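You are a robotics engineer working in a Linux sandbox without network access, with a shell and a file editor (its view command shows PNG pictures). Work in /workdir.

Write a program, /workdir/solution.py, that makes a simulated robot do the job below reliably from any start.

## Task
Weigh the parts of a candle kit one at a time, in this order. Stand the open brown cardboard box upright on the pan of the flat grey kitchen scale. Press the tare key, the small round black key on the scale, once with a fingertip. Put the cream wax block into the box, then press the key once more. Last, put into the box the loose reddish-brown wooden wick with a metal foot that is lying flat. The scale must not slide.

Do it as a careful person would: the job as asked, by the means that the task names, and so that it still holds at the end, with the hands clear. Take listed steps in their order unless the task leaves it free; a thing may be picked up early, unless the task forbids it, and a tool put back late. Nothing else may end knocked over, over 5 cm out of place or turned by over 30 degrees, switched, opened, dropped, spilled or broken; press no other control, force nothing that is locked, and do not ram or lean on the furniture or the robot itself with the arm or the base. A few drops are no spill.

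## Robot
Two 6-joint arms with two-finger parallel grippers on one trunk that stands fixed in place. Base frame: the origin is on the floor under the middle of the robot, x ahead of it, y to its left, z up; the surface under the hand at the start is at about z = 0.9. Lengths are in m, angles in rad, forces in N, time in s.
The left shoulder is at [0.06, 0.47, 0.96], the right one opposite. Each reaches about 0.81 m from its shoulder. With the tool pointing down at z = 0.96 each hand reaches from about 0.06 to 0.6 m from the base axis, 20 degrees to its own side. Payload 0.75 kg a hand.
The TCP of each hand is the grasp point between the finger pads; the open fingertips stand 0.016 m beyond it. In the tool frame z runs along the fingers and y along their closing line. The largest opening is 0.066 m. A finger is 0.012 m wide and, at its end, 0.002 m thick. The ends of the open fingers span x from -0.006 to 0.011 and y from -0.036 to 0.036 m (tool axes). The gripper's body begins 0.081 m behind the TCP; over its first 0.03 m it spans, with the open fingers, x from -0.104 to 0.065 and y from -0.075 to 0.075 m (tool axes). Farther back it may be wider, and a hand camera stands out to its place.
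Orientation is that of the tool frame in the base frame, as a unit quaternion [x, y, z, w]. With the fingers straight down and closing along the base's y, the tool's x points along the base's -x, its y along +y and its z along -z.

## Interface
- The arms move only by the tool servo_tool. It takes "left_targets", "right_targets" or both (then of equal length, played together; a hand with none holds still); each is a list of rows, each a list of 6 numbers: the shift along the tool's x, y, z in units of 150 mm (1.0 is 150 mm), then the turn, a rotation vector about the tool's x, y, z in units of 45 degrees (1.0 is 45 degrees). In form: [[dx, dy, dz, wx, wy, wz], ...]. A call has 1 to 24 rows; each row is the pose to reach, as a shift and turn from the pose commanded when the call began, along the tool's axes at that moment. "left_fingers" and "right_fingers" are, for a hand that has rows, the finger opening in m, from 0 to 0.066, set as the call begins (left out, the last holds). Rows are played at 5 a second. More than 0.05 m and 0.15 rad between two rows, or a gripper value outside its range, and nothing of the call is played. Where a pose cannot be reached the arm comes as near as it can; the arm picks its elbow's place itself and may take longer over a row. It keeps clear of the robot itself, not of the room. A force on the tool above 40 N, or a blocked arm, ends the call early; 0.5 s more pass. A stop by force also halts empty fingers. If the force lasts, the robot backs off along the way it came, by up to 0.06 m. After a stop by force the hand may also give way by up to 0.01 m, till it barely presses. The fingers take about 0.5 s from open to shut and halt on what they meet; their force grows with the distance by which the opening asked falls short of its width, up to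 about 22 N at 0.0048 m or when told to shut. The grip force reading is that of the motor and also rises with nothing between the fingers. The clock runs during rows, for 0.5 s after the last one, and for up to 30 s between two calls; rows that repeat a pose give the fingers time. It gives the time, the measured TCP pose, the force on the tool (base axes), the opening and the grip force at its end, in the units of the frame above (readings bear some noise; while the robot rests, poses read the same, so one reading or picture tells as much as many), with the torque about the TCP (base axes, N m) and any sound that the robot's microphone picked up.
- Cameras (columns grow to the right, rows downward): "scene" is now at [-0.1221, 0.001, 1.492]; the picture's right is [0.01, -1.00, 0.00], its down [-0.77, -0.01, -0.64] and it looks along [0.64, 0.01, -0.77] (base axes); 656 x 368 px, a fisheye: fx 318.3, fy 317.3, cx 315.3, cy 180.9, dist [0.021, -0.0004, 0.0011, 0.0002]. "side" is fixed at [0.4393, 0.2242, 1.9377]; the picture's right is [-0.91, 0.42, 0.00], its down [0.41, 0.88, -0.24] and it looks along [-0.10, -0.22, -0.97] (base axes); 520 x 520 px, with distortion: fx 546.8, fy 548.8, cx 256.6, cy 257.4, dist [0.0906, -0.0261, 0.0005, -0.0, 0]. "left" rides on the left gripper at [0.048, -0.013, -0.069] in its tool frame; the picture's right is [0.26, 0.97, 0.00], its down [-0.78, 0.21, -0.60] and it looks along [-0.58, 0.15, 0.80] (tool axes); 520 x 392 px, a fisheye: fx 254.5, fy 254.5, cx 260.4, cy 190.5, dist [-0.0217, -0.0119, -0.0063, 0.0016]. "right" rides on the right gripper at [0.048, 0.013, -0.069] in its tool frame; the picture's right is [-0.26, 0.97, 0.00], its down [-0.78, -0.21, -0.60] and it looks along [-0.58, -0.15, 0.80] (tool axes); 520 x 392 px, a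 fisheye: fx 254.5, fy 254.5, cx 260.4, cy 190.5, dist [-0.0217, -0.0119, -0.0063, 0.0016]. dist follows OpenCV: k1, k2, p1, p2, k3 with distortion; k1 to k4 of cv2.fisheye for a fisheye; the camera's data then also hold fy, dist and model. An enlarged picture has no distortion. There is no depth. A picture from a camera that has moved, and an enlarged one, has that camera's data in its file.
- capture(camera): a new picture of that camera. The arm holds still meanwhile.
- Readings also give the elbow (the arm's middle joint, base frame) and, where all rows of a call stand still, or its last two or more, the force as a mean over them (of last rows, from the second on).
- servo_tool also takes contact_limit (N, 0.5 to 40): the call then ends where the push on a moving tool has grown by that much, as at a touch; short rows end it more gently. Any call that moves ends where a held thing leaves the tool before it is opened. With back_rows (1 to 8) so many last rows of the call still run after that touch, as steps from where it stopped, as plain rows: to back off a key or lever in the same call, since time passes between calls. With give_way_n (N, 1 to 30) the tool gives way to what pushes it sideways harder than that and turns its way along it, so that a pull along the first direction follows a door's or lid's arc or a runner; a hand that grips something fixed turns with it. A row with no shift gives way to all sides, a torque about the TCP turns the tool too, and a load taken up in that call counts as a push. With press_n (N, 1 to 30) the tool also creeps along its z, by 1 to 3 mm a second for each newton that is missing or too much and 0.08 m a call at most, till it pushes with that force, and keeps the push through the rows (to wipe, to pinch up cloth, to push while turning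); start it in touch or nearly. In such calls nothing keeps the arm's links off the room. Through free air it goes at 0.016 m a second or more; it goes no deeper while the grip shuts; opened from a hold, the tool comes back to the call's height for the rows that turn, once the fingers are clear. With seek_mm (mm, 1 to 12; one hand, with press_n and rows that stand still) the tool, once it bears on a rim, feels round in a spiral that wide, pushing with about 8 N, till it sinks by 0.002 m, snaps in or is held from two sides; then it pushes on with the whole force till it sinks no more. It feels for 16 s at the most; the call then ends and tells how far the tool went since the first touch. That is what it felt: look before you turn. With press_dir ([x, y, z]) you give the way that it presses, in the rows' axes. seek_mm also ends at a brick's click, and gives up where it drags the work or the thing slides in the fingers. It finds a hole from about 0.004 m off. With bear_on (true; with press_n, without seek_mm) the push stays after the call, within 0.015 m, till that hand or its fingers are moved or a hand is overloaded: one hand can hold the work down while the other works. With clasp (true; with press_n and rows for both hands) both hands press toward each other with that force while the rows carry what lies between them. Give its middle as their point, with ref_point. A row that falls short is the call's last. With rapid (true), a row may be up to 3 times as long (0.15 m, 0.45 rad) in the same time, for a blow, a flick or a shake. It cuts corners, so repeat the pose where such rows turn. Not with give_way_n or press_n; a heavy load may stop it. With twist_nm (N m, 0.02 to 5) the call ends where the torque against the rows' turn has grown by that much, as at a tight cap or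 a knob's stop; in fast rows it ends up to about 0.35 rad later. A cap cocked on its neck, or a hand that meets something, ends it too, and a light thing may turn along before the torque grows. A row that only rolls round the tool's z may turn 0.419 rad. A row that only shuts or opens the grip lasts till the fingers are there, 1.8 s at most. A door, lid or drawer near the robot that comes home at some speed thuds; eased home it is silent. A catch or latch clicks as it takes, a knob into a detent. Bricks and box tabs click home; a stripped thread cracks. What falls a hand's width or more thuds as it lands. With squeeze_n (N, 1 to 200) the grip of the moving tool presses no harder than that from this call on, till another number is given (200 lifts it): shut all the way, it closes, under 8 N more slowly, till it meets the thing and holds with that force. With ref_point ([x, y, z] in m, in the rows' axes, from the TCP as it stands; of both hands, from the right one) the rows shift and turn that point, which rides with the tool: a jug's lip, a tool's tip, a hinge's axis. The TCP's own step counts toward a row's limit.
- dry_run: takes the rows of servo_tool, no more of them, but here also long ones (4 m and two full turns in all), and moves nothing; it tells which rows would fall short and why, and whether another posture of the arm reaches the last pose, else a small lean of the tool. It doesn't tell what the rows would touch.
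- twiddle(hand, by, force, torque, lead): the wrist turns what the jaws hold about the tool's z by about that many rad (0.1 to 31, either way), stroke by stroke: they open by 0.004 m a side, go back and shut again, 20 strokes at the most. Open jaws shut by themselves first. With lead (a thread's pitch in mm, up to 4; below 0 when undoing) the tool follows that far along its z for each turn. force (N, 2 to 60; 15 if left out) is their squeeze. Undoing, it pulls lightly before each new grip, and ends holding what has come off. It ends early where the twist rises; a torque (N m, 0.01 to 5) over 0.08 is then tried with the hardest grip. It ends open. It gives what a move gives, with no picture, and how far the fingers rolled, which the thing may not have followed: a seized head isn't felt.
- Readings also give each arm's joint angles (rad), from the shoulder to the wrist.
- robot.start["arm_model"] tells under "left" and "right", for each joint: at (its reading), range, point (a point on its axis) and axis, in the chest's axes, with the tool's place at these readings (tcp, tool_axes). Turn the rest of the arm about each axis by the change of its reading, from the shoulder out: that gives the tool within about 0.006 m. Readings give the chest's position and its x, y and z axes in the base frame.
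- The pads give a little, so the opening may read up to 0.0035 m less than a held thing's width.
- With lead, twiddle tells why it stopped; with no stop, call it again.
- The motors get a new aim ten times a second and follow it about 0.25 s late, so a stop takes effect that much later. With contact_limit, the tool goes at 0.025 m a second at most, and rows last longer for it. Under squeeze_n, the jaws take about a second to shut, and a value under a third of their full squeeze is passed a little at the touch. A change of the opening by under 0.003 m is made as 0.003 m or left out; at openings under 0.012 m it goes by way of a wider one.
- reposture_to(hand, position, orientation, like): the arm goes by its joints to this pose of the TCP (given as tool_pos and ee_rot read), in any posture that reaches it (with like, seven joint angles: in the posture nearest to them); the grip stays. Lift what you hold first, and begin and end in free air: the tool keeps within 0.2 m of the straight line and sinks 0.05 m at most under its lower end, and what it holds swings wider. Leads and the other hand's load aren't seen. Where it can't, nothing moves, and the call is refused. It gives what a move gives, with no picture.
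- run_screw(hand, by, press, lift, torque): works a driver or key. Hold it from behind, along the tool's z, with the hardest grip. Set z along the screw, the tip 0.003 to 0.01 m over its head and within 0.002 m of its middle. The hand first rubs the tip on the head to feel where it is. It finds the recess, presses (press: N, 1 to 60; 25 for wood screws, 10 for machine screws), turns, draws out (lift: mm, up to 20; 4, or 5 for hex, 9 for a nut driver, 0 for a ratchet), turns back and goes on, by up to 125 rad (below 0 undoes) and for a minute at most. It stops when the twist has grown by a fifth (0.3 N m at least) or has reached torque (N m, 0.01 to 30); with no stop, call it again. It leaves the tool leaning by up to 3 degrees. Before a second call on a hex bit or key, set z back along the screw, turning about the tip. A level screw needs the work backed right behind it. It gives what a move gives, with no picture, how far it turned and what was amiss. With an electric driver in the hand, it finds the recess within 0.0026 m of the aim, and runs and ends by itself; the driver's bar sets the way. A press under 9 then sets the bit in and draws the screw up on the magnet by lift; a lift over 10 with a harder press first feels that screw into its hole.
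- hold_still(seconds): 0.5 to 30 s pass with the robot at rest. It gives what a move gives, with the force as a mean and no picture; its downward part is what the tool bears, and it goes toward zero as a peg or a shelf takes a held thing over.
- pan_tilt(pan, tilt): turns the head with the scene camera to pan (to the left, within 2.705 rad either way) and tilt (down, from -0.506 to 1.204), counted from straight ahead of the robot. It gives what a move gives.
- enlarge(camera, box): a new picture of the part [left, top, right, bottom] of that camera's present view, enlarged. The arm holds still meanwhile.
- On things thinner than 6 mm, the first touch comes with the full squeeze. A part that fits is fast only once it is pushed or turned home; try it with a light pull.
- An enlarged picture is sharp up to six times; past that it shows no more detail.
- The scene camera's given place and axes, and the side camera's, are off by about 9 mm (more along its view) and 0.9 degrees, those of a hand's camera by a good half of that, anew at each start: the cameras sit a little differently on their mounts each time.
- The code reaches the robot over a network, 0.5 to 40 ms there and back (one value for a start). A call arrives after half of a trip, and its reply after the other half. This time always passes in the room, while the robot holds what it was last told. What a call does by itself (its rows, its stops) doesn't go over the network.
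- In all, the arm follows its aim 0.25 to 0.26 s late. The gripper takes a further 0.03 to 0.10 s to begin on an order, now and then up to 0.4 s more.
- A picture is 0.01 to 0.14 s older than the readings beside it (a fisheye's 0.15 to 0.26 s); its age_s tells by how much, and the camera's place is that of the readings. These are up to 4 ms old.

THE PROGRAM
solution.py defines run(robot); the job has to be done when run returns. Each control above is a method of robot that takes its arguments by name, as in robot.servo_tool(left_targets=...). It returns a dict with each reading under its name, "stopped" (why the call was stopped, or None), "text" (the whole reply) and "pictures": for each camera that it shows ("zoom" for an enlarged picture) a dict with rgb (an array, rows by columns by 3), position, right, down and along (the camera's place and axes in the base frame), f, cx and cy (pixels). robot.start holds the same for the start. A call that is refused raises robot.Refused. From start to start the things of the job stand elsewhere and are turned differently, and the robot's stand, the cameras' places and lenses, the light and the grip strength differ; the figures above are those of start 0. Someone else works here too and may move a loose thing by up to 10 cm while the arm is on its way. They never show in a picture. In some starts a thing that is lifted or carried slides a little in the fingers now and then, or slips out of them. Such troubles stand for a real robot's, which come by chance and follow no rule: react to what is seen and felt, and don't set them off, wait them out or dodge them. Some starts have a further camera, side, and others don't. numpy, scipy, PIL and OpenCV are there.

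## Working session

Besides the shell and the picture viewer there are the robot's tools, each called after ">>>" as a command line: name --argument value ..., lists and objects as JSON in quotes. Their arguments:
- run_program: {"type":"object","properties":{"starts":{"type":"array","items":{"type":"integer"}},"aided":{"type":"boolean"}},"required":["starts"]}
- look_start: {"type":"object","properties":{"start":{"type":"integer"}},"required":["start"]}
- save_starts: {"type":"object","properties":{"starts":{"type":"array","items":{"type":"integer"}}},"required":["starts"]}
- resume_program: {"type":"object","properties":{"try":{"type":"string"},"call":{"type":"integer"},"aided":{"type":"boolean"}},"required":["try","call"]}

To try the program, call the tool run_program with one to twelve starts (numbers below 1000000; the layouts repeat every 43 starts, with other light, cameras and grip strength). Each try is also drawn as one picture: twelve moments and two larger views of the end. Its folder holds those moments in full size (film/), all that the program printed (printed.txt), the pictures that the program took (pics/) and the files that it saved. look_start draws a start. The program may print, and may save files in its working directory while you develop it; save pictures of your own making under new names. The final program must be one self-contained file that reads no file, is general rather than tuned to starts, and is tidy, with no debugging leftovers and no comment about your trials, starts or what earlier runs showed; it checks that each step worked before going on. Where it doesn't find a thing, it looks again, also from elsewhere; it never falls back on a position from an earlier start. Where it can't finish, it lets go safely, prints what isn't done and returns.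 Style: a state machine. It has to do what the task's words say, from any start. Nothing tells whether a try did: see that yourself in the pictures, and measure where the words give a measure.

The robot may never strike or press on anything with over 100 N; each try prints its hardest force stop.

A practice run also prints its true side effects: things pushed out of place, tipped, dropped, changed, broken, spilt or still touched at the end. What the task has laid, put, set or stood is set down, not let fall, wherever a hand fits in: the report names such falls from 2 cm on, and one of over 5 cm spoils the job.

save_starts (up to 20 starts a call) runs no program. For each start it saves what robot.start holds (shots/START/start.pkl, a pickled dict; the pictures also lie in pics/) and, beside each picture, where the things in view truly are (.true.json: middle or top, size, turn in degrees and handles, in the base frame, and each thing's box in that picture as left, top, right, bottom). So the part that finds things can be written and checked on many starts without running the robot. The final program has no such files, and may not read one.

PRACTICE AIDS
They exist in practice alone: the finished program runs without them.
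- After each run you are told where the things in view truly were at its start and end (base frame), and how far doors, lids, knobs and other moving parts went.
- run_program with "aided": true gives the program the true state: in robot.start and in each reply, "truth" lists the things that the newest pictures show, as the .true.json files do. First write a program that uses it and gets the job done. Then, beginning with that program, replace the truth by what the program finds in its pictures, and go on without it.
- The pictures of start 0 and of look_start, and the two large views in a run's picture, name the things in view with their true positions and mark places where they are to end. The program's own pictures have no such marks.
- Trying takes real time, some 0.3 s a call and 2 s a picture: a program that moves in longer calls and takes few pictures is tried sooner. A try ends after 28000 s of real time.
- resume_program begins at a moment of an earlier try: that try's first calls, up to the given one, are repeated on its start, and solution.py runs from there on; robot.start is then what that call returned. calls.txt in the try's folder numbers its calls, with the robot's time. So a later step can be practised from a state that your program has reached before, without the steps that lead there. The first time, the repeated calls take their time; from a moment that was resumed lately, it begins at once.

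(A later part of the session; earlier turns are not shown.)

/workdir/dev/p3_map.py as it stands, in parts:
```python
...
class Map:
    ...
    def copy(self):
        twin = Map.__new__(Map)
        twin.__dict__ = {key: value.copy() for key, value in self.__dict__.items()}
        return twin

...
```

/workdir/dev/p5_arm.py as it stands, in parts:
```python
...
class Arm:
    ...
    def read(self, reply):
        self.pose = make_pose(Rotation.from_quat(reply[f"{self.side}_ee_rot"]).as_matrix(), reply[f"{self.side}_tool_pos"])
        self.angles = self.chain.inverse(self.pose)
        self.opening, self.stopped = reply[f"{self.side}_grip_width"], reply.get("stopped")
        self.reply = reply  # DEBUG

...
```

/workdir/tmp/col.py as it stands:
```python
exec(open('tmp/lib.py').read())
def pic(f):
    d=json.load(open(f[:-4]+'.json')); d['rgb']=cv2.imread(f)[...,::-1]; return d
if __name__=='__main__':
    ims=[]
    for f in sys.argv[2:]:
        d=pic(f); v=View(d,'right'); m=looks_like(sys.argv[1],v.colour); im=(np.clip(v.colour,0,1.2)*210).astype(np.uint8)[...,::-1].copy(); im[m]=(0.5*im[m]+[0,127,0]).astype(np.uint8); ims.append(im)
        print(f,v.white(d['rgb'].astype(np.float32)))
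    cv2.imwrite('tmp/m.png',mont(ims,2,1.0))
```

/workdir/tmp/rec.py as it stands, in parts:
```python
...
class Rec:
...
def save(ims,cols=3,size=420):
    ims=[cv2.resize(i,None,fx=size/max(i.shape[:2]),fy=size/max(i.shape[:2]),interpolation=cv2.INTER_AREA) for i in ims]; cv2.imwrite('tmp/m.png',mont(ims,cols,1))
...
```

```bash
cd /workdir; cat dev/p7_job.py
```

```text
# ---------------------------------------------------------------- the job

class State(Enum):
    SURVEY = auto()
    NEXT_STEP = auto()
    SEARCH = auto()
    APPROACH = auto()
    GRASP = auto()
    CARRY = auto()
    SET_DOWN = auto()
    CHECK_PLACE = auto()
    AIM_AT_KEY = auto()
    PRESS_KEY = auto()
    RECOVER = auto()
    FINISH = auto()
    GIVE_UP = auto()
    END = auto()


class Job:
    """The state machine. Each state is the method of its name, which returns the next state or raises a Setback."""
    STEPS = [("box", "stand the box on the pan"), ("key", "tare the box"), ("wax", "put the wax into the box"),
             ("key", "tare the wax"), ("wick", "put the wick into the box")]
    LOOKOUTS = [(0.45, -0.25), (0.45, 0.0), (0.45, 0.25), (0.45, -0.5)]
    FAST, SLOW, MOST_VISITS = 0.035, 0.008, 8

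    def __init__(self, robot):
        self.robot = robot
        self.arms = {side: Arm(robot, side) for side in ("left", "right")}
        self.map = Map(self.arms)
        self.steps, self.doubts = list(self.STEPS), []
        self.eyes = self.clutter = None
        self.arm = self.arms["right"]
        self.plan = None        # the plan being carried out
        self.pickup = None      # the plan by which the held thing was taken
        self.stroke = None      # the stroke that the hand is in, while it is among things

    def run(self):
        state, visits = State.SURVEY, Counter()
        while state is not State.END:
            visits[state, len(self.steps)] += state is not State.NEXT_STEP
            if visits[state, len(self.steps)] > self.MOST_VISITS:
                state = State.GIVE_UP
            trace("==", state.name, self.steps[:1] and self.name)  # DEBUG
            try:
                state = getattr(self, state.name.lower())()
            except Exception as setback:
                print(f"Setback in {state.name}: {setback}")
                trace("SETBACK", setback, "" if isinstance(setback, Setback) else __import__("traceback").format_exc())  # DEBUG
                state = State.END if state is State.GIVE_UP else State.RECOVER

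    # -- what is known

    @property
    def name(self):
        """The thing that the present step is about."""
        return self.steps[0][0]

    def held(self):
        return next((name for name in self.map.anchors if self.map.holders[name]), None)

    def fits_grip(self, name):
        return -0.005 < self.arm.opening - self.map.shapes[name].width < 0.005

    def box_on_pan(self):
        foot = apply(inv(self.map.pose("scale")) @ self.map.pose("box"), corners([BOX_SIDE, BOX_SIDE, 0])) - PAN_MIDDLE
        trace("  box on pan", (PAN_SIZE / 2 - np.abs(foot[:, :2]).max(0)) * 1000, np.abs(foot[:, 2]).max() * 1000)  # DEBUG
        return (np.abs(foot) < [*(PAN_SIZE / 2 + 0.004), 0.006]).all()

    def step_done(self):
        print(f"Done: {self.steps.pop(0)[1]}")
        for arm in self.arms.values():
            arm.clicked, arm.shunned = False, []
        return State.NEXT_STEP

    # -- planning

    def planner(self, arm=None):
        return Planner(self.map, self.clutter, arm or self.arm)

    def best(self, make):
        """The cheaper of the two arms' plans."""
        plans = sorted((make(self.planner(arm)) for arm in self.arms.values()), key=lambda plan: plan.cost)
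        plans = [plan.improved(self.planner(plan.arm)) for plan in plans if plan.cost < 1.5 * plans[0].cost + 1]
        return min(plans, key=lambda plan: plan.cost)

    def choose_move(self, name):
        """One grip for the whole way or, where that is too hard, a move to a place that allows a better grip."""
        plan = self.best(lambda planner: planner.plan_move(name))
        if plan.cost > HARD:
            onward = self.best(lambda planner: planner.plan_onward(name))
            trace("  direct", describe(plan), "onward", round(onward.cost, 1))  # DEBUG
            if onward.cost + 4 < plan.cost:
                relay = self.best(lambda planner: planner.plan_move(name, onward))
                plan = relay if max(onward.cost, relay.cost) + 3 < plan.cost else plan
        return plan

    def begin(self, plan):
        """Takes up a plan, with the other arm out of the way."""
        trace("  plan", describe(plan))  # DEBUG
        if plan.cost > IMPOSSIBLE:
            raise Setback(f"there is no safe way to {self.steps[0][1]}")
        if plan.arm is not self.arm:
            self.park(self.arm)
        self.plan, self.arm = plan, plan.arm

    def refine(self):
        self.plan = self.plan.refined(self.planner())
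        trace("  refined", describe(self.plan))  # DEBUG
        return self.plan

    # -- moving

    def travel(self, pose, back=0.0):
        """Takes the tool round the things to a pose, or to a place so far behind it."""
        name, planner = self.held(), self.planner()
        load = apply(self.map.anchored(name), self.map.shapes[name].points) if name else np.zeros((0, 3))
        goal = planner.raised(pose @ shift(z=-back), 0.0) if back else self.map.angles_for(self.arm.side, pose)
        self.arm.follow(planner.route(goal, load), self.FAST)

    def glide(self, pose, pace=SLOW, relax=True):
        """Takes the tool to a pose in a straight line. Returns by how much it misses it."""
        start = self.map.tool(self.arm.side)
        change = difference(pose, start)
        line = nudged(start, np.linspace(0, 1, 2 + int(norm(change[:3]) / 0.012))[1:, None] * change)
        self.arm.follow(self.map.angles_for(self.arm.side, line), pace, relax)
        trace("  glide", round(norm(change[:3]) * 1000), "miss", (self.map.tool(self.arm.side) - pose)[:3, 3] * 1000, self.arm.reply[self.arm.side + "_wrist_force"])  # DEBUG
        return norm((self.map.tool(self.arm.side) - pose)[:3, 3])

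    def enter(self, stroke, *shares):
        """Goes along a stroke from stop to stop, for as long as nothing is in the way."""
        self.stroke = stroke
        for share in shares:
            miss = self.glide(stroke.at(share))
            if miss > (0.003 if share == 0 else 0.008):
                miss = self.glide(stroke.at(share))
            if miss > 0.013:
                raise Setback(f"something is in the way of the {self.arm.side} hand")

    def withdraw(self):
        if self.stroke:
            self.glide(self.stroke.at(1))
        self.stroke = None

    def park(self, arm):
        """Takes an empty hand up and aside, out of the head's sight of the bench."""
        angles = arm.chain.inverse(shift(0.25, math.copysign(0.5, arm.chain.shoulder[1]), 1.2) @ DOWN)
        if norm(angles - arm.angles) > 0.1:
            arm.follow(self.planner(arm).route(angles, np.zeros((0, 3))) if self.clutter else [angles], self.FAST)

    def look_down(self, spot):
        """A hand camera's picture from above a spot on the bench."""
        self.begin(self.best(lambda planner: planner.plan_look(np.array([*spot, TABLE + 0.03]))))
        self.travel(self.plan.look)
        view = self.eyes.capture(self.arm.side)
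        self.eyes.landmarks(view)
        return view

    def check_held(self):
        name = self.name
        seen = self.eyes.track_held(self.arm, name)
        trace("  held", seen, self.arm.opening)  # DEBUG
        if not self.fits_grip(name) or (name == "box" and not seen):
            self.map.forget(name)
            raise Setback(f"the {name} is not in the hand")

    # -- states

    def survey(self):
        for arm in self.arms.values():
            self.park(arm)
        self.eyes = Eyes(self.robot, self.map)
        view = self.eyes.bench_view()
        for name in SHAPES:
            self.eyes.find(name, view)
        self.clutter = Clutter(view, self.map.camera(view), self.map.things().values())
        return State.NEXT_STEP

    def missing(self):
        """The first of the things that the present step needs and the map lacks."""
        return next((name for name in ("scale", "box", self.name) if name in SHAPES and name not in self.map.anchors), None)

    def next_step(self):
        if not self.steps:
            return State.FINISH
        if self.missing():
            return State.SEARCH
        if self.name != "box" and not self.box_on_pan():
            self.steps.insert(0, self.STEPS[0])
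        if self.name == "box" and self.box_on_pan():
            return self.step_done()
        return State.AIM_AT_KEY if self.name == "key" else State.APPROACH

    def search(self):
        """Looks for a thing from the head, then from the hands: into the box and all over the bench."""
        name, eyes, tool = self.missing(), self.eyes, self.map.tool(self.arm.side)
        self.arm.follow([self.planner().raised(tool, over(TABLE + 0.16 - tool[2, 3]))], self.FAST)
        self.park(self.arm)

        def views():
            yield eyes.bench_view()
            if name in ("wax", "wick"):
                yield self.look_down(self.map.pose("box")[:2, 3])
            for spot in self.LOOKOUTS:
                yield eyes.bench_view(spot, (0.45, 0.45))
            for spot in self.LOOKOUTS:
                yield self.look_down(spot)

        for view in views():
            if name in ("wax", "wick") and view.camera != "scene" and eyes.in_box(view, name):
                if not eyes.find(name, view):
                    shape = SHAPES[name][0]
                    self.map.place(name, Thing(shape, self.map.pose("box") @ shift(z=BOX_WALL) @ shape.rest), eyes.ASKEW)
                return self.step_done()
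            if eyes.find(name, view) or (name != "scale" and eyes.find(name, view, eyes.ASKEW)):
                return State.NEXT_STEP
        raise Setback(f"the {name} is nowhere to be seen")

    def approach(self):
        self.begin(self.choose_move(self.name))
        self.travel(self.plan.take.at(1), 0.07)
        self.arm.grip(self.planner().take_opening(self.name))
        return State.APPROACH if self.eyes.track(self.arm, self.name) > 0.02 else State.GRASP

    def grasp(self):
        name, arm = self.name, self.arm
        self.travel(self.refine().take.at(1))
        if self.eyes.track(arm, name) > 0.015:
            return State.APPROACH
        self.enter(self.refine().take, 1, 0.55, 0.2, 0)
        arm.grip(0.0)
        trace("  width", arm.opening, arm.reply[arm.side + "_gripper_force"])  # DEBUG
        if not self.fits_grip(name):
            arm.grip(self.planner().take_opening(name))
            self.map.forget(name)
            raise Setback(f"the fingers missed the {name}")
        self.pickup = self.plan
        in_hand = Thing(self.map.shapes[name], inv(self.map.tool(arm.side)) @ self.map.pose(name))
        self.map.place(name, in_hand, sigmas(2, 3), arm.side)
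        self.withdraw()
        return State.CARRY

    def carry(self):
        self.check_held()
        self.begin(self.planner().plan_put(self.name, self.pickup.onward))
        self.travel(self.plan.put.at(1), 0.012)
        self.check_held()
        return State.SET_DOWN

    def set_down(self):
        name = self.name
        self.enter(self.refine().put, 1, 0.75)
        self.check_held()
        self.enter(self.refine().put, 0.5, 0.27, 0.1, 0)
        self.eyes.capture(self.arm.side)  # DEBUG
        self.arm.grip(self.planner().release_opening(name))
        play = 0.3 if name == "box" or self.pickup.onward else 2.0
        self.map.place(name, Thing(self.map.shapes[name], self.plan.rest), sigmas([6, 6, play], [play, play, 8]))
        self.withdraw()
        return State.CHECK_PLACE

    def check_place(self):
        name, eyes = self.name, self.eyes
        if name == "box" or self.pickup.onward:
            eyes.track(self.arm, name)
            return State.NEXT_STEP
        self.map.loosen("box", sigmas([1.5, 1.5, 0], [0, 0, 1]))
        views = [eyes.close_up("box"), eyes.capture(self.arm.side)]
        for view in views:
            eyes.landmarks(view)
        if not any([eyes.in_box(view, name) for view in views]) or eyes.display_zero("scene"):
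            self.map.forget(name)
            raise Setback(f"the {name} is not seen in the box")
        return self.step_done()

    def aim_at_key(self):
        self.begin(self.best(Planner.plan_press))
        self.travel(self.plan.press.at(1), 0.06)
        if self.eyes.track(self.arm, "box") > 0.006:
            return State.NEXT_STEP
        self.arm.grip(0.0)
        self.travel(self.refine().press.at(1))
        self.eyes.landmarks(self.eyes.capture(self.arm.side))
        self.enter(self.refine().press, 0.25)
        self.eyes.landmarks(self.eyes.capture(self.arm.side))
        self.eyes.display_zero(self.arm.side)  # DEBUG
        return State.PRESS_KEY

    def press_key(self):
        arm = self.arm
        self.enter(self.refine().press, 0)
        pressed = moved(self.plan.on_key, np.arange(0.003, 0.0151, 0.002)[:, None] * [0, 0, -1])
        self.glide(pressed[0], relax=False)
        arm.push(self.map.angles_for(arm.side, pressed))
        trace("  pushed", arm.clicked, (self.map.tool(arm.side) - self.plan.on_key)[:3, 3] * 1000, arm.reply[arm.side + "_wrist_force"], arm.opening)  # DEBUG
        self.eyes.capture(arm.side)  # DEBUG
        self.glide(self.stroke.at(0), self.FAST)
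        self.enter(self.stroke, 0.25)
        zero = self.eyes.display_zero(arm.side)
        self.withdraw()
        if zero is None:
            self.park(arm)
            zero = self.eyes.display_zero("scene")
        if not (arm.clicked or zero):
            raise Setback("the key did not answer")
        if zero is False:
            self.doubts.append(f"{self.steps[0][1]}: the key clicked, but the display does not read 0")
        return self.step_done()

    def recover(self):
        """Backs out of the things, then goes on with what the hand holds or looks afresh."""
        if not self.clutter:
            return State.SURVEY
        self.arm.shunned.append(self.map.tool(self.arm.side))
        self.withdraw()
        if self.held() and self.fits_grip(self.name):
            return State.CARRY
        self.map.forget(self.held())
        if self.steps and self.name == "key" and self.arm.clicked:
            return self.step_done()
        return State.NEXT_STEP

    def finish(self):
        self.park(self.arm)
        view = self.eyes.close_up("box")
        if not (self.map.observe(view, "box") or self.eyes.find("box", self.eyes.bench_view())) or not self.box_on_pan():
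            self.doubts.append("the box is not seen squarely on the pan at the end")
        for doubt in self.doubts:
            print(f"In doubt: {doubt}")
        return State.END

    def give_up(self):
        """Puts what the hand holds back where it was taken, clears the bench and tells what is left."""
        name = self.held()
        if name:
            with suppress(Setback, self.robot.Refused):
                self.withdraw()
                self.travel(self.pickup.take.at(1))
                self.enter(self.pickup.take, 0)
            with suppress(Setback, self.robot.Refused):
                self.arm.grip(self.planner().take_opening(name))
        with suppress(Setback, self.robot.Refused):
            self.withdraw()
            self.park(self.arm)
        for _, words in self.steps:
            print(f"Not done: {words}")
        return State.END


def run(robot):
    robot = spy(robot)  # DEBUG
    Job(robot).run()
```

```bash
cd /workdir; cat tmp/sm.py; cat tmp/rec.py; cat tmp/rp.py; cat tmp/lib.py; cat tmp/pt.sh; ls runs/017_start126 runs/017_start126/pics | head -120; python3 tmp/sm.py runs/017_start126
```

```text
# summary of traces: python3 tmp/sm.py runs/016_*
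import sys,re,numpy as np
for run in sys.argv[1:]:
    L=open(run+'/trace.txt').read().split('\n'); out=[]; state=''; miss=[]; held=set(); fails={}
    for i,l in enumerate(L):
        if l.startswith('=='): state=l[3:]
        if l.startswith('  plan'):
            m=re.match(r'  plan (\w)\w+ cost ([\d.]+)(.*?)(?: -?\d+\.\d*)+$',l); out.append(f"{state[:2]}.{state.split()[-1]}:{m[1]}{m[2]}"+''.join('/'+x for x in re.findall(r'tilt (\d+)',m[3]))+''.join(' f'+x for x in re.findall(r'fall (-?\d+)',m[3]))+(' RELAY' if 'RELAY' in l else ''))
        if l.startswith('SETBACK'): out.append(f'[L{i+1} {state}: {l[8:60]}]')
        if l.startswith('  glide'): miss.append([float(x) for x in re.search(r'miss \[(.*?)\]',l)[1].split()])
        if l.startswith('  !!'): out.append('stop' if 'passed its limit' in l else ('click' if l.endswith("['heard: click']") else f'[L{i+1}{l[4:150]}]'))
        if l.startswith('  display'): out.append('d'+l.split()[1][0]+'='+l.split()[2][0])
        if l.startswith('  held') and 'False' in l: out.append(f'unseen@L{i+1}')
        if l.startswith('  box on pan') and state.startswith(('FINISH','NEXT_STEP key')): held.add(re.search(r'\[(.*?)\]',l)[1].strip())
        if l.startswith('  MOVED'):
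            n=' '.join(l.split('[')[0].split()[2:]); short={'open gift box':'box','wax block':'wax','spare wooden wick':'wick'}.get(n,n)
            if not (short==state.split()[-1] and state.split()[0] in('CARRY','SET_DOWN','CHECK_PLACE')): out.append(f'MOVED@L{i+1} {state} {short} {l[l.index("["):]}'.replace('  ',' '))
        for n in re.findall(r"(box|wax|wick|scale|fingers) 0\.00",l): fails[n]=fails.get(n,0)+1
    m=np.abs(miss) if miss else np.zeros((1,3))
    print(run[5:],' '.join(out)); print('   miss xy90 %.0f z90 %.0f zmax %.0f'%(np.percentile(m[:,:2].max(1),90),np.percentile(m[:,2],90),m[:,2].max()),'pan',sorted(held)[:1],'nofit',fails)
exec(open('tmp/rp.py').read())
class Rec:
    def __init__(s,run):
        s.obs,s.pics=pickle.load(open(run+'/rec.pkl','rb')); s.start=pickle.load(open(run+'/moves.pkl','rb'))[0]; s.cache={}
        s.arms={h:FakeArm(s.start,h) for h in('left','right')}
    def view(s,o):
        if o['view'] not in s.cache:
            p=dict(s.pics[o['view']]); p['rgb']=cv2.imdecode(p['rgb'],1); s.cache={o['view']:View(p,o['camera'])}
        return s.cache[o['view']]
    def world(s,o):
        w=Map.__new__(Map); w.__dict__={k:v.copy() for k,v in o['map'].items()}; w.shapes={n:SHAPES[n][i] for n,i in w.shapes.items()}; w.arms=s.arms
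        for h,a in s.arms.items(): a.angles,a.opening,a.camera=o['arms'][h]
        return w
    def at(s,n,name=None,camera=None): return [o for o in s.obs if o['n']==n and name in(None,o['name']) and camera in(None,o['camera'])]
    def show(s,o):
        w,v=s.world(o),s.view(o); im=draw(w,v,[o['name']],None,(255,0,0)); FIT[:]=[]; r=w.observe(v,o['name']); print(o['n'],o['camera'],o['name'],round(o['share'],2),'now',round(r,2),FIT)
        if r: draw(w,v,[o['name']],im)
        cv2.putText(im,f"{o['n']} {o['name']} {r:.2f}",(5,20),0,0.6,(0,200,255),2); return im
def save(ims,cols=3,size=420):
    ims=[cv2.resize(i,None,fx=size/max(i.shape[:2]),fy=size/max(i.shape[:2]),interpolation=cv2.INTER_AREA) for i in ims]; cv2.imwrite('tmp/m.png',mont(ims,cols,1))
def edges(R,o,up=1):
    w,v=R.world(o),R.view(o); log=[]; old=Outline.trace
    def t(self,view,pose,reach,box=None):
        e=old(self,view,pose,reach,box); log.append((self,pose,e)); return e
    Outline.trace=t; FIT[:]=[]; r=w.observe(v,o['name']); Outline.trace=old
    im=(np.clip(v.colour,0,1.2)*210).astype(np.uint8)[...,::-1].copy(); im=cv2.resize(im,None,fx=up,fy=up); done=set()
    for ol,pose,e in log[::-1]:
        if id(ol) in done: break
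        done.add(id(ol))
        for p in ol.rim(v,pose)[2]:
            if np.abs(p).max()<2000: cv2.circle(im,tuple(int(round((x+.5)*up)) for x in p),1,(0,0,255),-1)
        if len(e.rays):
            for p,m in zip(v.pixels(e.rays),e.misfit(pose[None])[0]): cv2.circle(im,tuple(int(round((x+.5)*up)) for x in p),2,(0,255,0) if abs(m)<1.5 else (255,0,0),-1)
    cv2.putText(im,f"{o['n']} {o['name']} {r:.2f} {FIT[:2]}",(5,20),0,0.6,(0,200,255),2); return im
__name__='x'
exec(open('tmp/col.py').read())
class FakeArm:
    def __init__(s,start,side):
        s.side=side; s.chain=Kinematics(start,side); s.opening=0.066; s.shunned=[]
        s.angles=s.chain.inverse(make_pose(Rotation.from_quat(start[side+'_ee_rot']).as_matrix(),start[side+'_tool_pos']))
        p=pickle.load(open('shots/0/start.pkl','rb')); T=make_pose(Rotation.from_quat(p[side+'_ee_rot']).as_matrix(),p[side+'_tool_pos'])
        s.camera=inv(T)@View(p['pictures'][side],side).nominal; s.body=body_points(np.sign(s.camera[1,3]))
def draw(w,v,names,im=None,col=(0,0,255)):
    if im is None: im=(np.clip(v.colour,0,1.2)*210).astype(np.uint8)[...,::-1].copy()
    for n in names:
        for o in (finger_outlines(w.arms[v.camera].opening) if n=='fingers' else w.shapes[n].outlines):
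            for p in o.rim(v,w.in_camera(v,n))[2]:
                if np.abs(p).max()<2000: cv2.circle(im,tuple(int(round(x)) for x in p),1,col,-1)
    return im
import sys,glob,pickle,time,json,os
sys.path.insert(0,'.'); FIT=[]
for f in sorted(glob.glob('dev/p[1-4]*.py')): exec(open(f).read())
from montage import mont
np.set_printoptions(precision=2,suppress=True,linewidth=200)
def true_things(T):
    th={t['name']:t for t in T}; out={}
    for k,n,z,dy in(('box','open gift box',.9,0),('scale','kitchen scale',.9,0),('wax','wax block',.914,0),('wick','spare wooden wick',.904,90)):
        if n in th: out[k]=shift(*th[n]['centre'][:2],z)@turn('z',math.radians(th[n]['yaw']+dy))@turn('y',.053*(k=='wick'))
    return out
def load(run):
    L=pickle.load(open(run+'/log.pkl','rb'))
    for t,r in L:
        if 'pic' in r: r['pic']['rgb']=cv2.imdecode(r['pic']['rgb'],1)
    return L
DATA=sorted(glob.glob('runs/00[67]_*'))
heading=lambda T: math.atan2(T[1,0],T[0,0])
wrap=lambda a,p=2*math.pi:(a+p/2)%p-p/2
#!/bin/bash
# tmp/pt.sh what starts...  (two processes)
w=$1; shift; a=(); b=(); i=0; for s in "$@"; do if ((i++ % 2)); then a+=($s); else b+=($s); fi; done
python3 tmp/plan_test.py $w ${a[@]} > tmp/wa.txt & python3 tmp/plan_test.py $w ${b[@]} > tmp/wb.txt; wait
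cat tmp/wa.txt tmp/wb.txt | python3 -c "
import sys,re
t=sys.stdin.read().replace('\n      onward',' ONW'); print('\n'.join(sorted(t.strip().split('\n'),key=lambda l:int(l.split()[0]))))"
runs/017_start126:
calls.txt
film
film.png
moves.pkl
pics
printed.txt
rec.pkl
solution.py
trace.txt

runs/017_start126/pics:
000_left.json
000_left.png
000_right.json
000_right.png
000_scene.json
000_scene.png
000_side.json
000_side.png
005_scene.json
005_scene.png
006_zoom.json
006_zoom.png
007_zoom.json
007_zoom.png
008_zoom.json
008_zoom.png
009_zoom.json
009_zoom.png
010_zoom.json
010_zoom.png
014_zoom.json
014_zoom.png
015_left.json
015_left.png
017_zoom.json
017_zoom.png
018_left.json
018_left.png
028_zoom.json
028_zoom.png
029_left.json
029_left.png
032_zoom.json
032_zoom.png
033_left.json
033_left.png
037_zoom.json
037_zoom.png
038_left.json
038_left.png
046_left.json
046_left.png
049_zoom.json
049_zoom.png
050_left.json
050_left.png
053_zoom.json
053_zoom.png
054_left.json
054_left.png
057_left.json
057_left.png
065_zoom.json
065_zoom.png
066_left.json
066_left.png
067_zoom.json
067_zoom.png
068_zoom.json
068_zoom.png
072_zoom.json
072_zoom.png
073_left.json
073_left.png
075_zoom.json
075_zoom.png
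076_left.json
076_left.png
086_zoom.json
086_zoom.png
087_left.json
087_left.png
090_zoom.json
090_zoom.png
091_left.json
091_left.png
094_zoom.json
094_zoom.png
095_left.json
095_left.png
101_left.json
101_left.png
104_zoom.json
104_zoom.png
105_left.json
105_left.png
108_zoom.json
108_zoom.png
109_left.json
109_left.png
112_left.json
112_left.png
114_left.json
114_left.png
115_left.json
115_left.png
116_zoom.json
116_zoom.png
123_zoom.json
123_zoom.png
124_left.json
124_left.png
127_left.json
127_left.png
129_left.json
129_left.png
130_left.json
130_left.png
017_start126 AP.box:l1.6/45/45 CA.box:l0.5/39 AI.key:l4.5/60 MOVED@L67 AIM_AT_KEY key box [31. 19. 0.] tilt 0 [L72 AIM_AT_KEY key: something is in the way of the left hand ] AI.key:l5.2/54 MOVED@L79 AIM_AT_KEY key box [-11. -3.  0.] tilt 0 AP.box:l1.5/45/45 CA.box:l0.2/42 AI.key:l3.9/59 dl=F [L151 PRESS_KEY key: something is in the way of the left hand ] AI.key:l4.9/55 dl=F click dl=N ds=N AP.wax:r2.7/31/31 RELAY CA.wax:r2.2/27 AP.wax:l10.3/19/45 f20 CA.wax:l7.1/45 f19 ds=N AI.key:l3.6/59 dl=F click dl=T AP.wick:r3.7/2/52 f14 CA.wick:r2.9/56 f14 ds=N
   miss xy90 2 z90 7 zmax 46 pan ['-7.3 -13.3'] nofit {'scale': 3, 'box': 7, 'wax': 3, 'wick': 3}
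```

```bash
cd /workdir; sed -n 45,175p runs/017_start126/trace.txt | cut -c1-220; ls runs/017_start126/film
```

```text
  held True 0.0021
  refined left cost 0.7 put tilt 38 0. 0. 0. 1.208 0.009 0.009 -0.512
  glide 15 miss [ 0.2 -1.5  1.4] [-4.6, 3.8, -3.2]
  glide 12 miss [ 1.1  1.  -1.5] [-12.6, 13.9, -7.5]
  glide 6 miss [-0.8 -0.1 -1. ] [12.9, -14.0, 6.0]
  glide 4 miss [-0.4  0.5  4.1] [1.4, -2.1, 0.7]
  glide 4 miss [-0.2 -0.3  0.9] [6.1, -6.5, 2.3]
  MOVED 37 open gift box [ 18.  -2. -33.] tilt 1
  glide 45 miss [ 0.2  1.1 -6.9] [15.2, -19.0, 8.3]
== CHECK_PLACE box
  MOVED 40 open gift box [ 1.  0. -5.] tilt 0
    #41 scene: box 0.63 e[20,10,0] |
    #41 left: fingers 0.86 | box 0.44[[(89,91,201)],18,0.16] e[18,10,0] |
== NEXT_STEP box
  box on pan [8.4 3.5] 0.3055471721241827
== NEXT_STEP key
  box on pan [8.4 3.5] 0.3055471721241827
== AIM_AT_KEY key
  plan left cost 4.5 press tilt 60 -0.54 1.048 -0.115 0.158 0.223
    #44 scene: box 0.84 e[19,10,0] |
    #44 left: fingers 0.95 | box 0.29 e[18,10,0] | scale 0.34 e[21,10,0] |
  refined left cost 4.0 press tilt 60 -0.551 1.04 -0.126 0.141 0.226
  MOVED 47 open gift box [31. 19.  0.] tilt 0
    #47 left: box 0.00[[(26,62,183)],8,0.13] |
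  refined left cost 4.1 press tilt 60 -0.55 1.041 -0.125 0.149 0.226
  glide 63 miss [ 4.5  3.1 45.8] [10.9, -1.9, 14.5]
  glide 46 miss [ 2.9  1.9 45.4] [9.4, -2.6, 18.1]
SETBACK something is in the way of the left hand 
== RECOVER key
  glide 20 miss [-3.9 -3.4 -6.2] [-19.6, 8.8, -5.9]
== NEXT_STEP key
  box on pan [8.5 4.5] 0.4190233823650781
== AIM_AT_KEY key
  plan left cost 5.2 press tilt 54 -0.525 0.951 -1.095 0.083 0.251
  MOVED 52 open gift box [-11.  -3.   0.] tilt 0
    #55 scene: box 0.84 e[19,11,0] |
find box scene 0.84 True 1
    #55 left: fingers 0.55 | box 0.72 e[19,11,0] | scale 0.00[[(10,12,31),(4,13,18)],0,0.29] |
== NEXT_STEP key
  box on pan [ -7.3 -13.3] 0.22217366343968079
  box on pan [ -7.3 -13.3] 0.22217366343968079
== APPROACH box
  plan left cost 1.5 take tilt 45 put tilt 45 2.225 0.013 0.026 -0.791 0. 0. -0.468 0. 0. 0. 2.252 -0.002 0.002 -0.3
    #59 scene: box 0.59 e[19,11,0] |
    #59 left: fingers 0.76 | box 0.55 e[18,11,0] | wax 0.00[[(14,23,30)],1,0.22] |
== GRASP box
  refined left cost 1.5 take tilt 43 put tilt 43 2.27 0.011 0.026 -0.751 0. 0. -0.534 0. 0. 0. 2.775 -0.002 0.002 -0.397
    #62 scene: box 0.60 e[18,11,0] |
    #62 left: fingers 0.78 | box 0.49 e[18,12,0] |
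  refined left cost 1.4 take tilt 42 put tilt 42 2.368 0.011 0.026 -0.739 0. 0. -0.537 0. 0. 0. 2.765 -0.002 0.002 -0.406
  glide 5 miss [ 0.1  0.5 -2. ] [15.0, -18.4, 7.4]
  glide 27 miss [-0.1  0.   1.8] [-5.2, 5.8, -4.3]
  glide 24 miss [-0.9 -1.1 -0.3] [14.0, -15.8, 5.4]
  glide 13 miss [0.7 0.8 3.1] [6.8, -6.8, 1.6]
  glide 3 miss [0.1 0.  1.6] [-14.1, 13.4, -5.8]
  width 0.0021 23.0
  glide 62 miss [ 1.1 -1.1 -4.6] [14.4, -16.0, 5.6]
== CARRY box
  MOVED 70 open gift box [-32.  -1.  47.] tilt 0
    #71 left: box 0.00[[(46,52,233)],1,0.15] |
    #71 scene: box 0.74 e[18,11,2] tilt 0/0 |
  held True 0.0021
  plan left cost 0.2 put tilt 42 0. 0. 0. 2.515 -0.002 0.002 -0.419
  MOVED 73 open gift box [-15. -14.  -1.] tilt 0
  MOVED 74 open gift box [ 0.  0. -1.] tilt 0
    #74 left: box 0.20 e[17,11,3] tilt 0/0 |
    #74 scene: box 0.73 e[17,11,2] tilt 0/0 |
  held True 0.0021
== SET_DOWN box
  refined left cost 0.2 put tilt 42 0. 0. 0. 2.709 -0.003 0.002 -0.45
  glide 11 miss [-0.4 -1.2  2.4] [12.4, -14.8, 4.9]
  glide 13 miss [-0.1  0.5  2.1] [4.1, -4.1, 0.7]
  MOVED 77 open gift box [ 14.   0. -14.] tilt 0
    #78 left: box 0.21 e[17,10,2] tilt 0/0 |
    #78 scene: box 0.68 e[16,10,1] tilt 0/0 |
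  held True 0.0021
  refined left cost 0.2 put tilt 42 0. 0. 0. 2.699 -0.003 0.002 -0.451
  glide 13 miss [-0.8 -0.8 -1.6] [-7.9, 8.0, -7.5]
  glide 9 miss [1.1 0.8 3.3] [2.8, -1.7, -0.1]
  glide 10 miss [-0.1  0.4 -2.9] [-9.9, 10.4, -6.7]
  glide 2 miss [0.4 0.8 2.1] [-7.2, 9.6, -5.1]
  MOVED 83 open gift box [ 15.  -1. -29.] tilt 1
  glide 42 miss [ 0.3 -0.3 -3.9] [10.1, -12.7, 3.7]
== CHECK_PLACE box
  MOVED 86 open gift box [ 0.  0. -2.] tilt 0
    #87 scene: box 0.61 e[18,11,0] |
    #87 left: fingers 0.85 | box 0.41 e[18,11,0] |
== NEXT_STEP box
  box on pan [8.7 7.2] 0.06453745761476545
== NEXT_STEP key
  box on pan [8.7 7.2] 0.06453745761476545
== AIM_AT_KEY key
  plan left cost 3.9 press tilt 59 -0.558 1.038 -0.133 0.165 0.226
    #90 scene: box 0.84 e[18,11,0] |
    #90 left: fingers 0.96 | box 0.38 e[18,11,0] | scale 0.32 e[20,10,0] |
  refined left cost 3.8 press tilt 59 -0.561 1.038 -0.136 0.165 0.225
    #93 left: box 0.32 e[18,11,0] | scale 0.52 e[19,10,0] |
  refined left cost 3.6 press tilt 59 -0.563 1.034 -0.139 0.171 0.226
  glide 70 miss [-0.4  0.   0.3] [-14.4, 6.1, -2.2]
    #95 left: box 0.33 e[18,11,0] | scale 0.80 e[19,11,0] |
    #97 left: scale 0.38 e[19,11,0] |
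  display left False
== PRESS_KEY key
  refined left cost 3.4 press tilt 59 -0.565 1.031 -0.14 0.156 0.229
  glide 20 miss [ 2.2 -1.5  8.1] [0.6, 0.4, 2.8]
  glide 9 miss [ -1.4   1.1 -13.5] [-6.9, 2.9, -4.8]
SETBACK something is in the way of the left hand 
== RECOVER key
  glide 93 miss [-0.2  0.3 -4.4] [21.7, -8.4, 3.7]
== NEXT_STEP key
  box on pan [8.2 6.3] 0.40208209768615233
== AIM_AT_KEY key
  plan left cost 4.9 press tilt 55 -0.552 0.966 -0.533 0.078 0.247
    #103 scene: box 0.84 e[18,11,0] |
    #103 left: fingers 0.52 | box 0.46 e[18,11,0] | scale 0.35 e[19,11,0] |
  refined left cost 4.9 press tilt 55 -0.551 0.967 -0.532 0.059 0.246
    #106 left: box 0.41 e[18,11,0] | scale 0.38 e[19,11,0] |
  refined left cost 5.0 press tilt 55 -0.55 0.967 -0.532 0.068 0.245
  glide 64 miss [-0.9 -0.7  0.8] [18.6, -9.1, 2.7]
    #108 left: box 0.24 e[18,11,0] | scale 0.82 e[18,11,0] |
    #110 left: scale 0.49 e[18,11,0] |
  display left False
== PRESS_KEY key
  refined left cost 4.8 press tilt 55 -0.551 0.965 -0.533 0.072 0.246
  glide 21 miss [-0.2 -0.3 -3.6] [23.2, -10.5, 1.1]
  glide 4 miss [ 0.3  0.1 -3.9] [-7.2, 3.1, -4.1]
  !! 113  ['heard: click']
  glide 15 miss [ 0.9 -0.9  2.4] [-9.5, 3.1, 1.8]
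  pushed True [ 1.  -0.8 -0.4] [-13.0, 5.0, 3.0] 0.0
  glide 16 miss [-0.3  1.6  6.6] [-20.5, 9.1, -4.2]
  glide 13 miss [-1.1 -0.1 -1.9] [-15.0, 6.8, -4.6]
00_0s.png
01_22s.png
02_41s.png
03_64s.png
04_109s.png
05_155s.png
06_186s.png
07_249s.png
08_316s.png
09_425s.png
10_501s.png
11_585s.png
```

View /workdir/runs/017_start126/film.png

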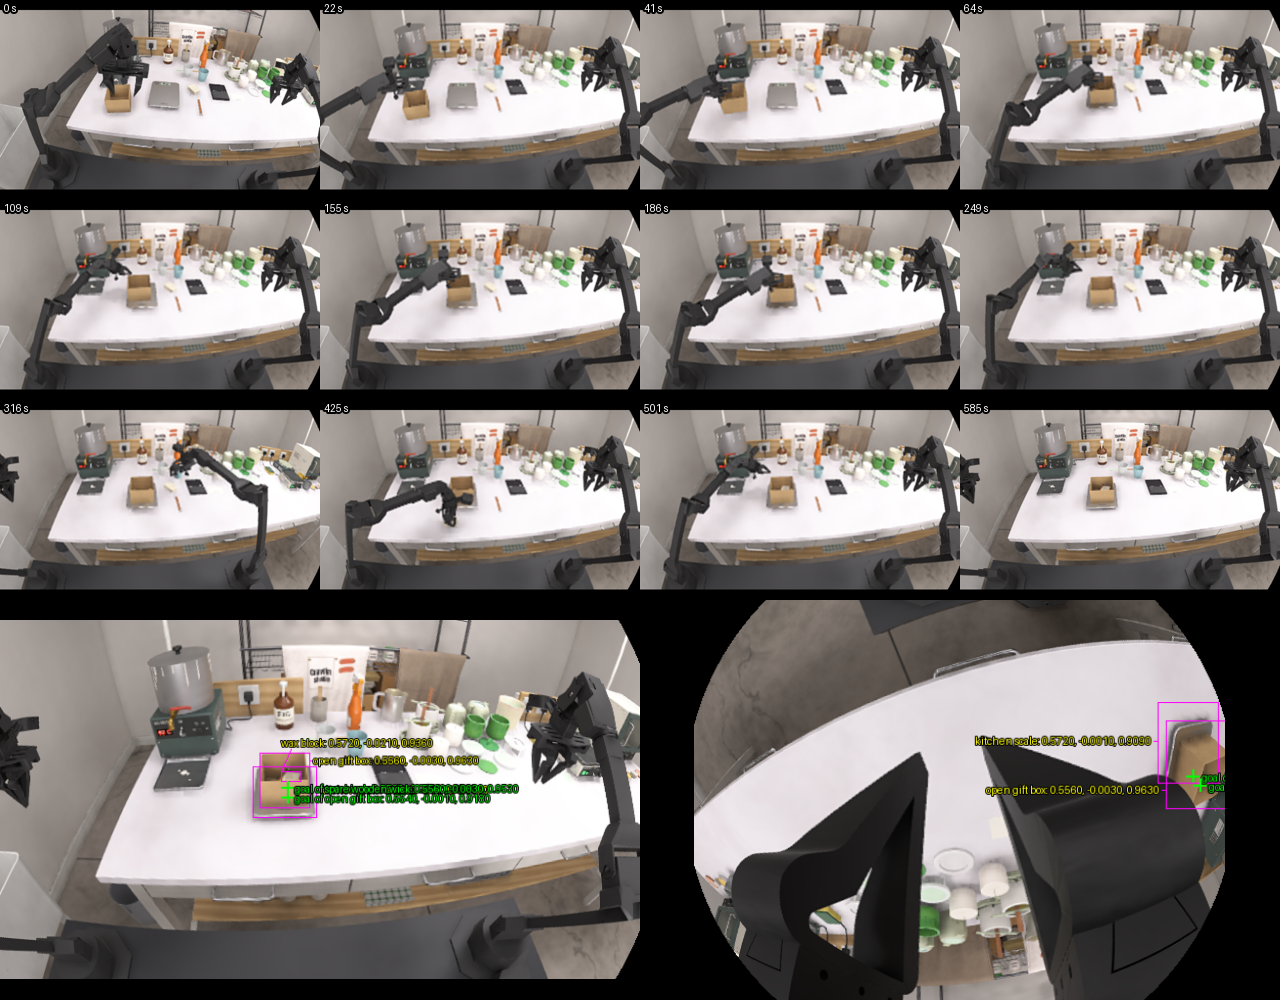

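```bash
cd /workdir; sed -n 40,58p runs/017_start126/calls.txt | cut -c1-200; python3 - <<'E'
exec(open('tmp/rec.py').read())
R=Rec('runs/017_start126')
ims=[]
for p in R.pics:
    if 42<=p['n']<=58 or 89<=p['n']<=97:
        im=cv2.imdecode(p['rgb'],1)[...,::-1].copy(); cv2.putText(im,str(p['n']),(5,25),0,0.9,(0,200,255),2); ims.append(im)
save(ims,4,400)
E
```

```text
40 68.7 s enlarge
41 68.7 s capture
42 92.8 s servo_tool
43 92.8 s enlarge
44 92.8 s capture
45 94.6 s servo_tool
46 97.3 s servo_tool
47 97.3 s capture
48 101.6 s servo_tool
49 105.1 s servo_tool
50 108.8 s servo_tool
51 131.7 s servo_tool
52 131.7 s enlarge
53 131.8 s capture
54 131.8 s enlarge
55 131.9 s enlarge
56 146.8 s servo_tool
57 148.3 s servo_tool
58 148.4 s enlarge
```

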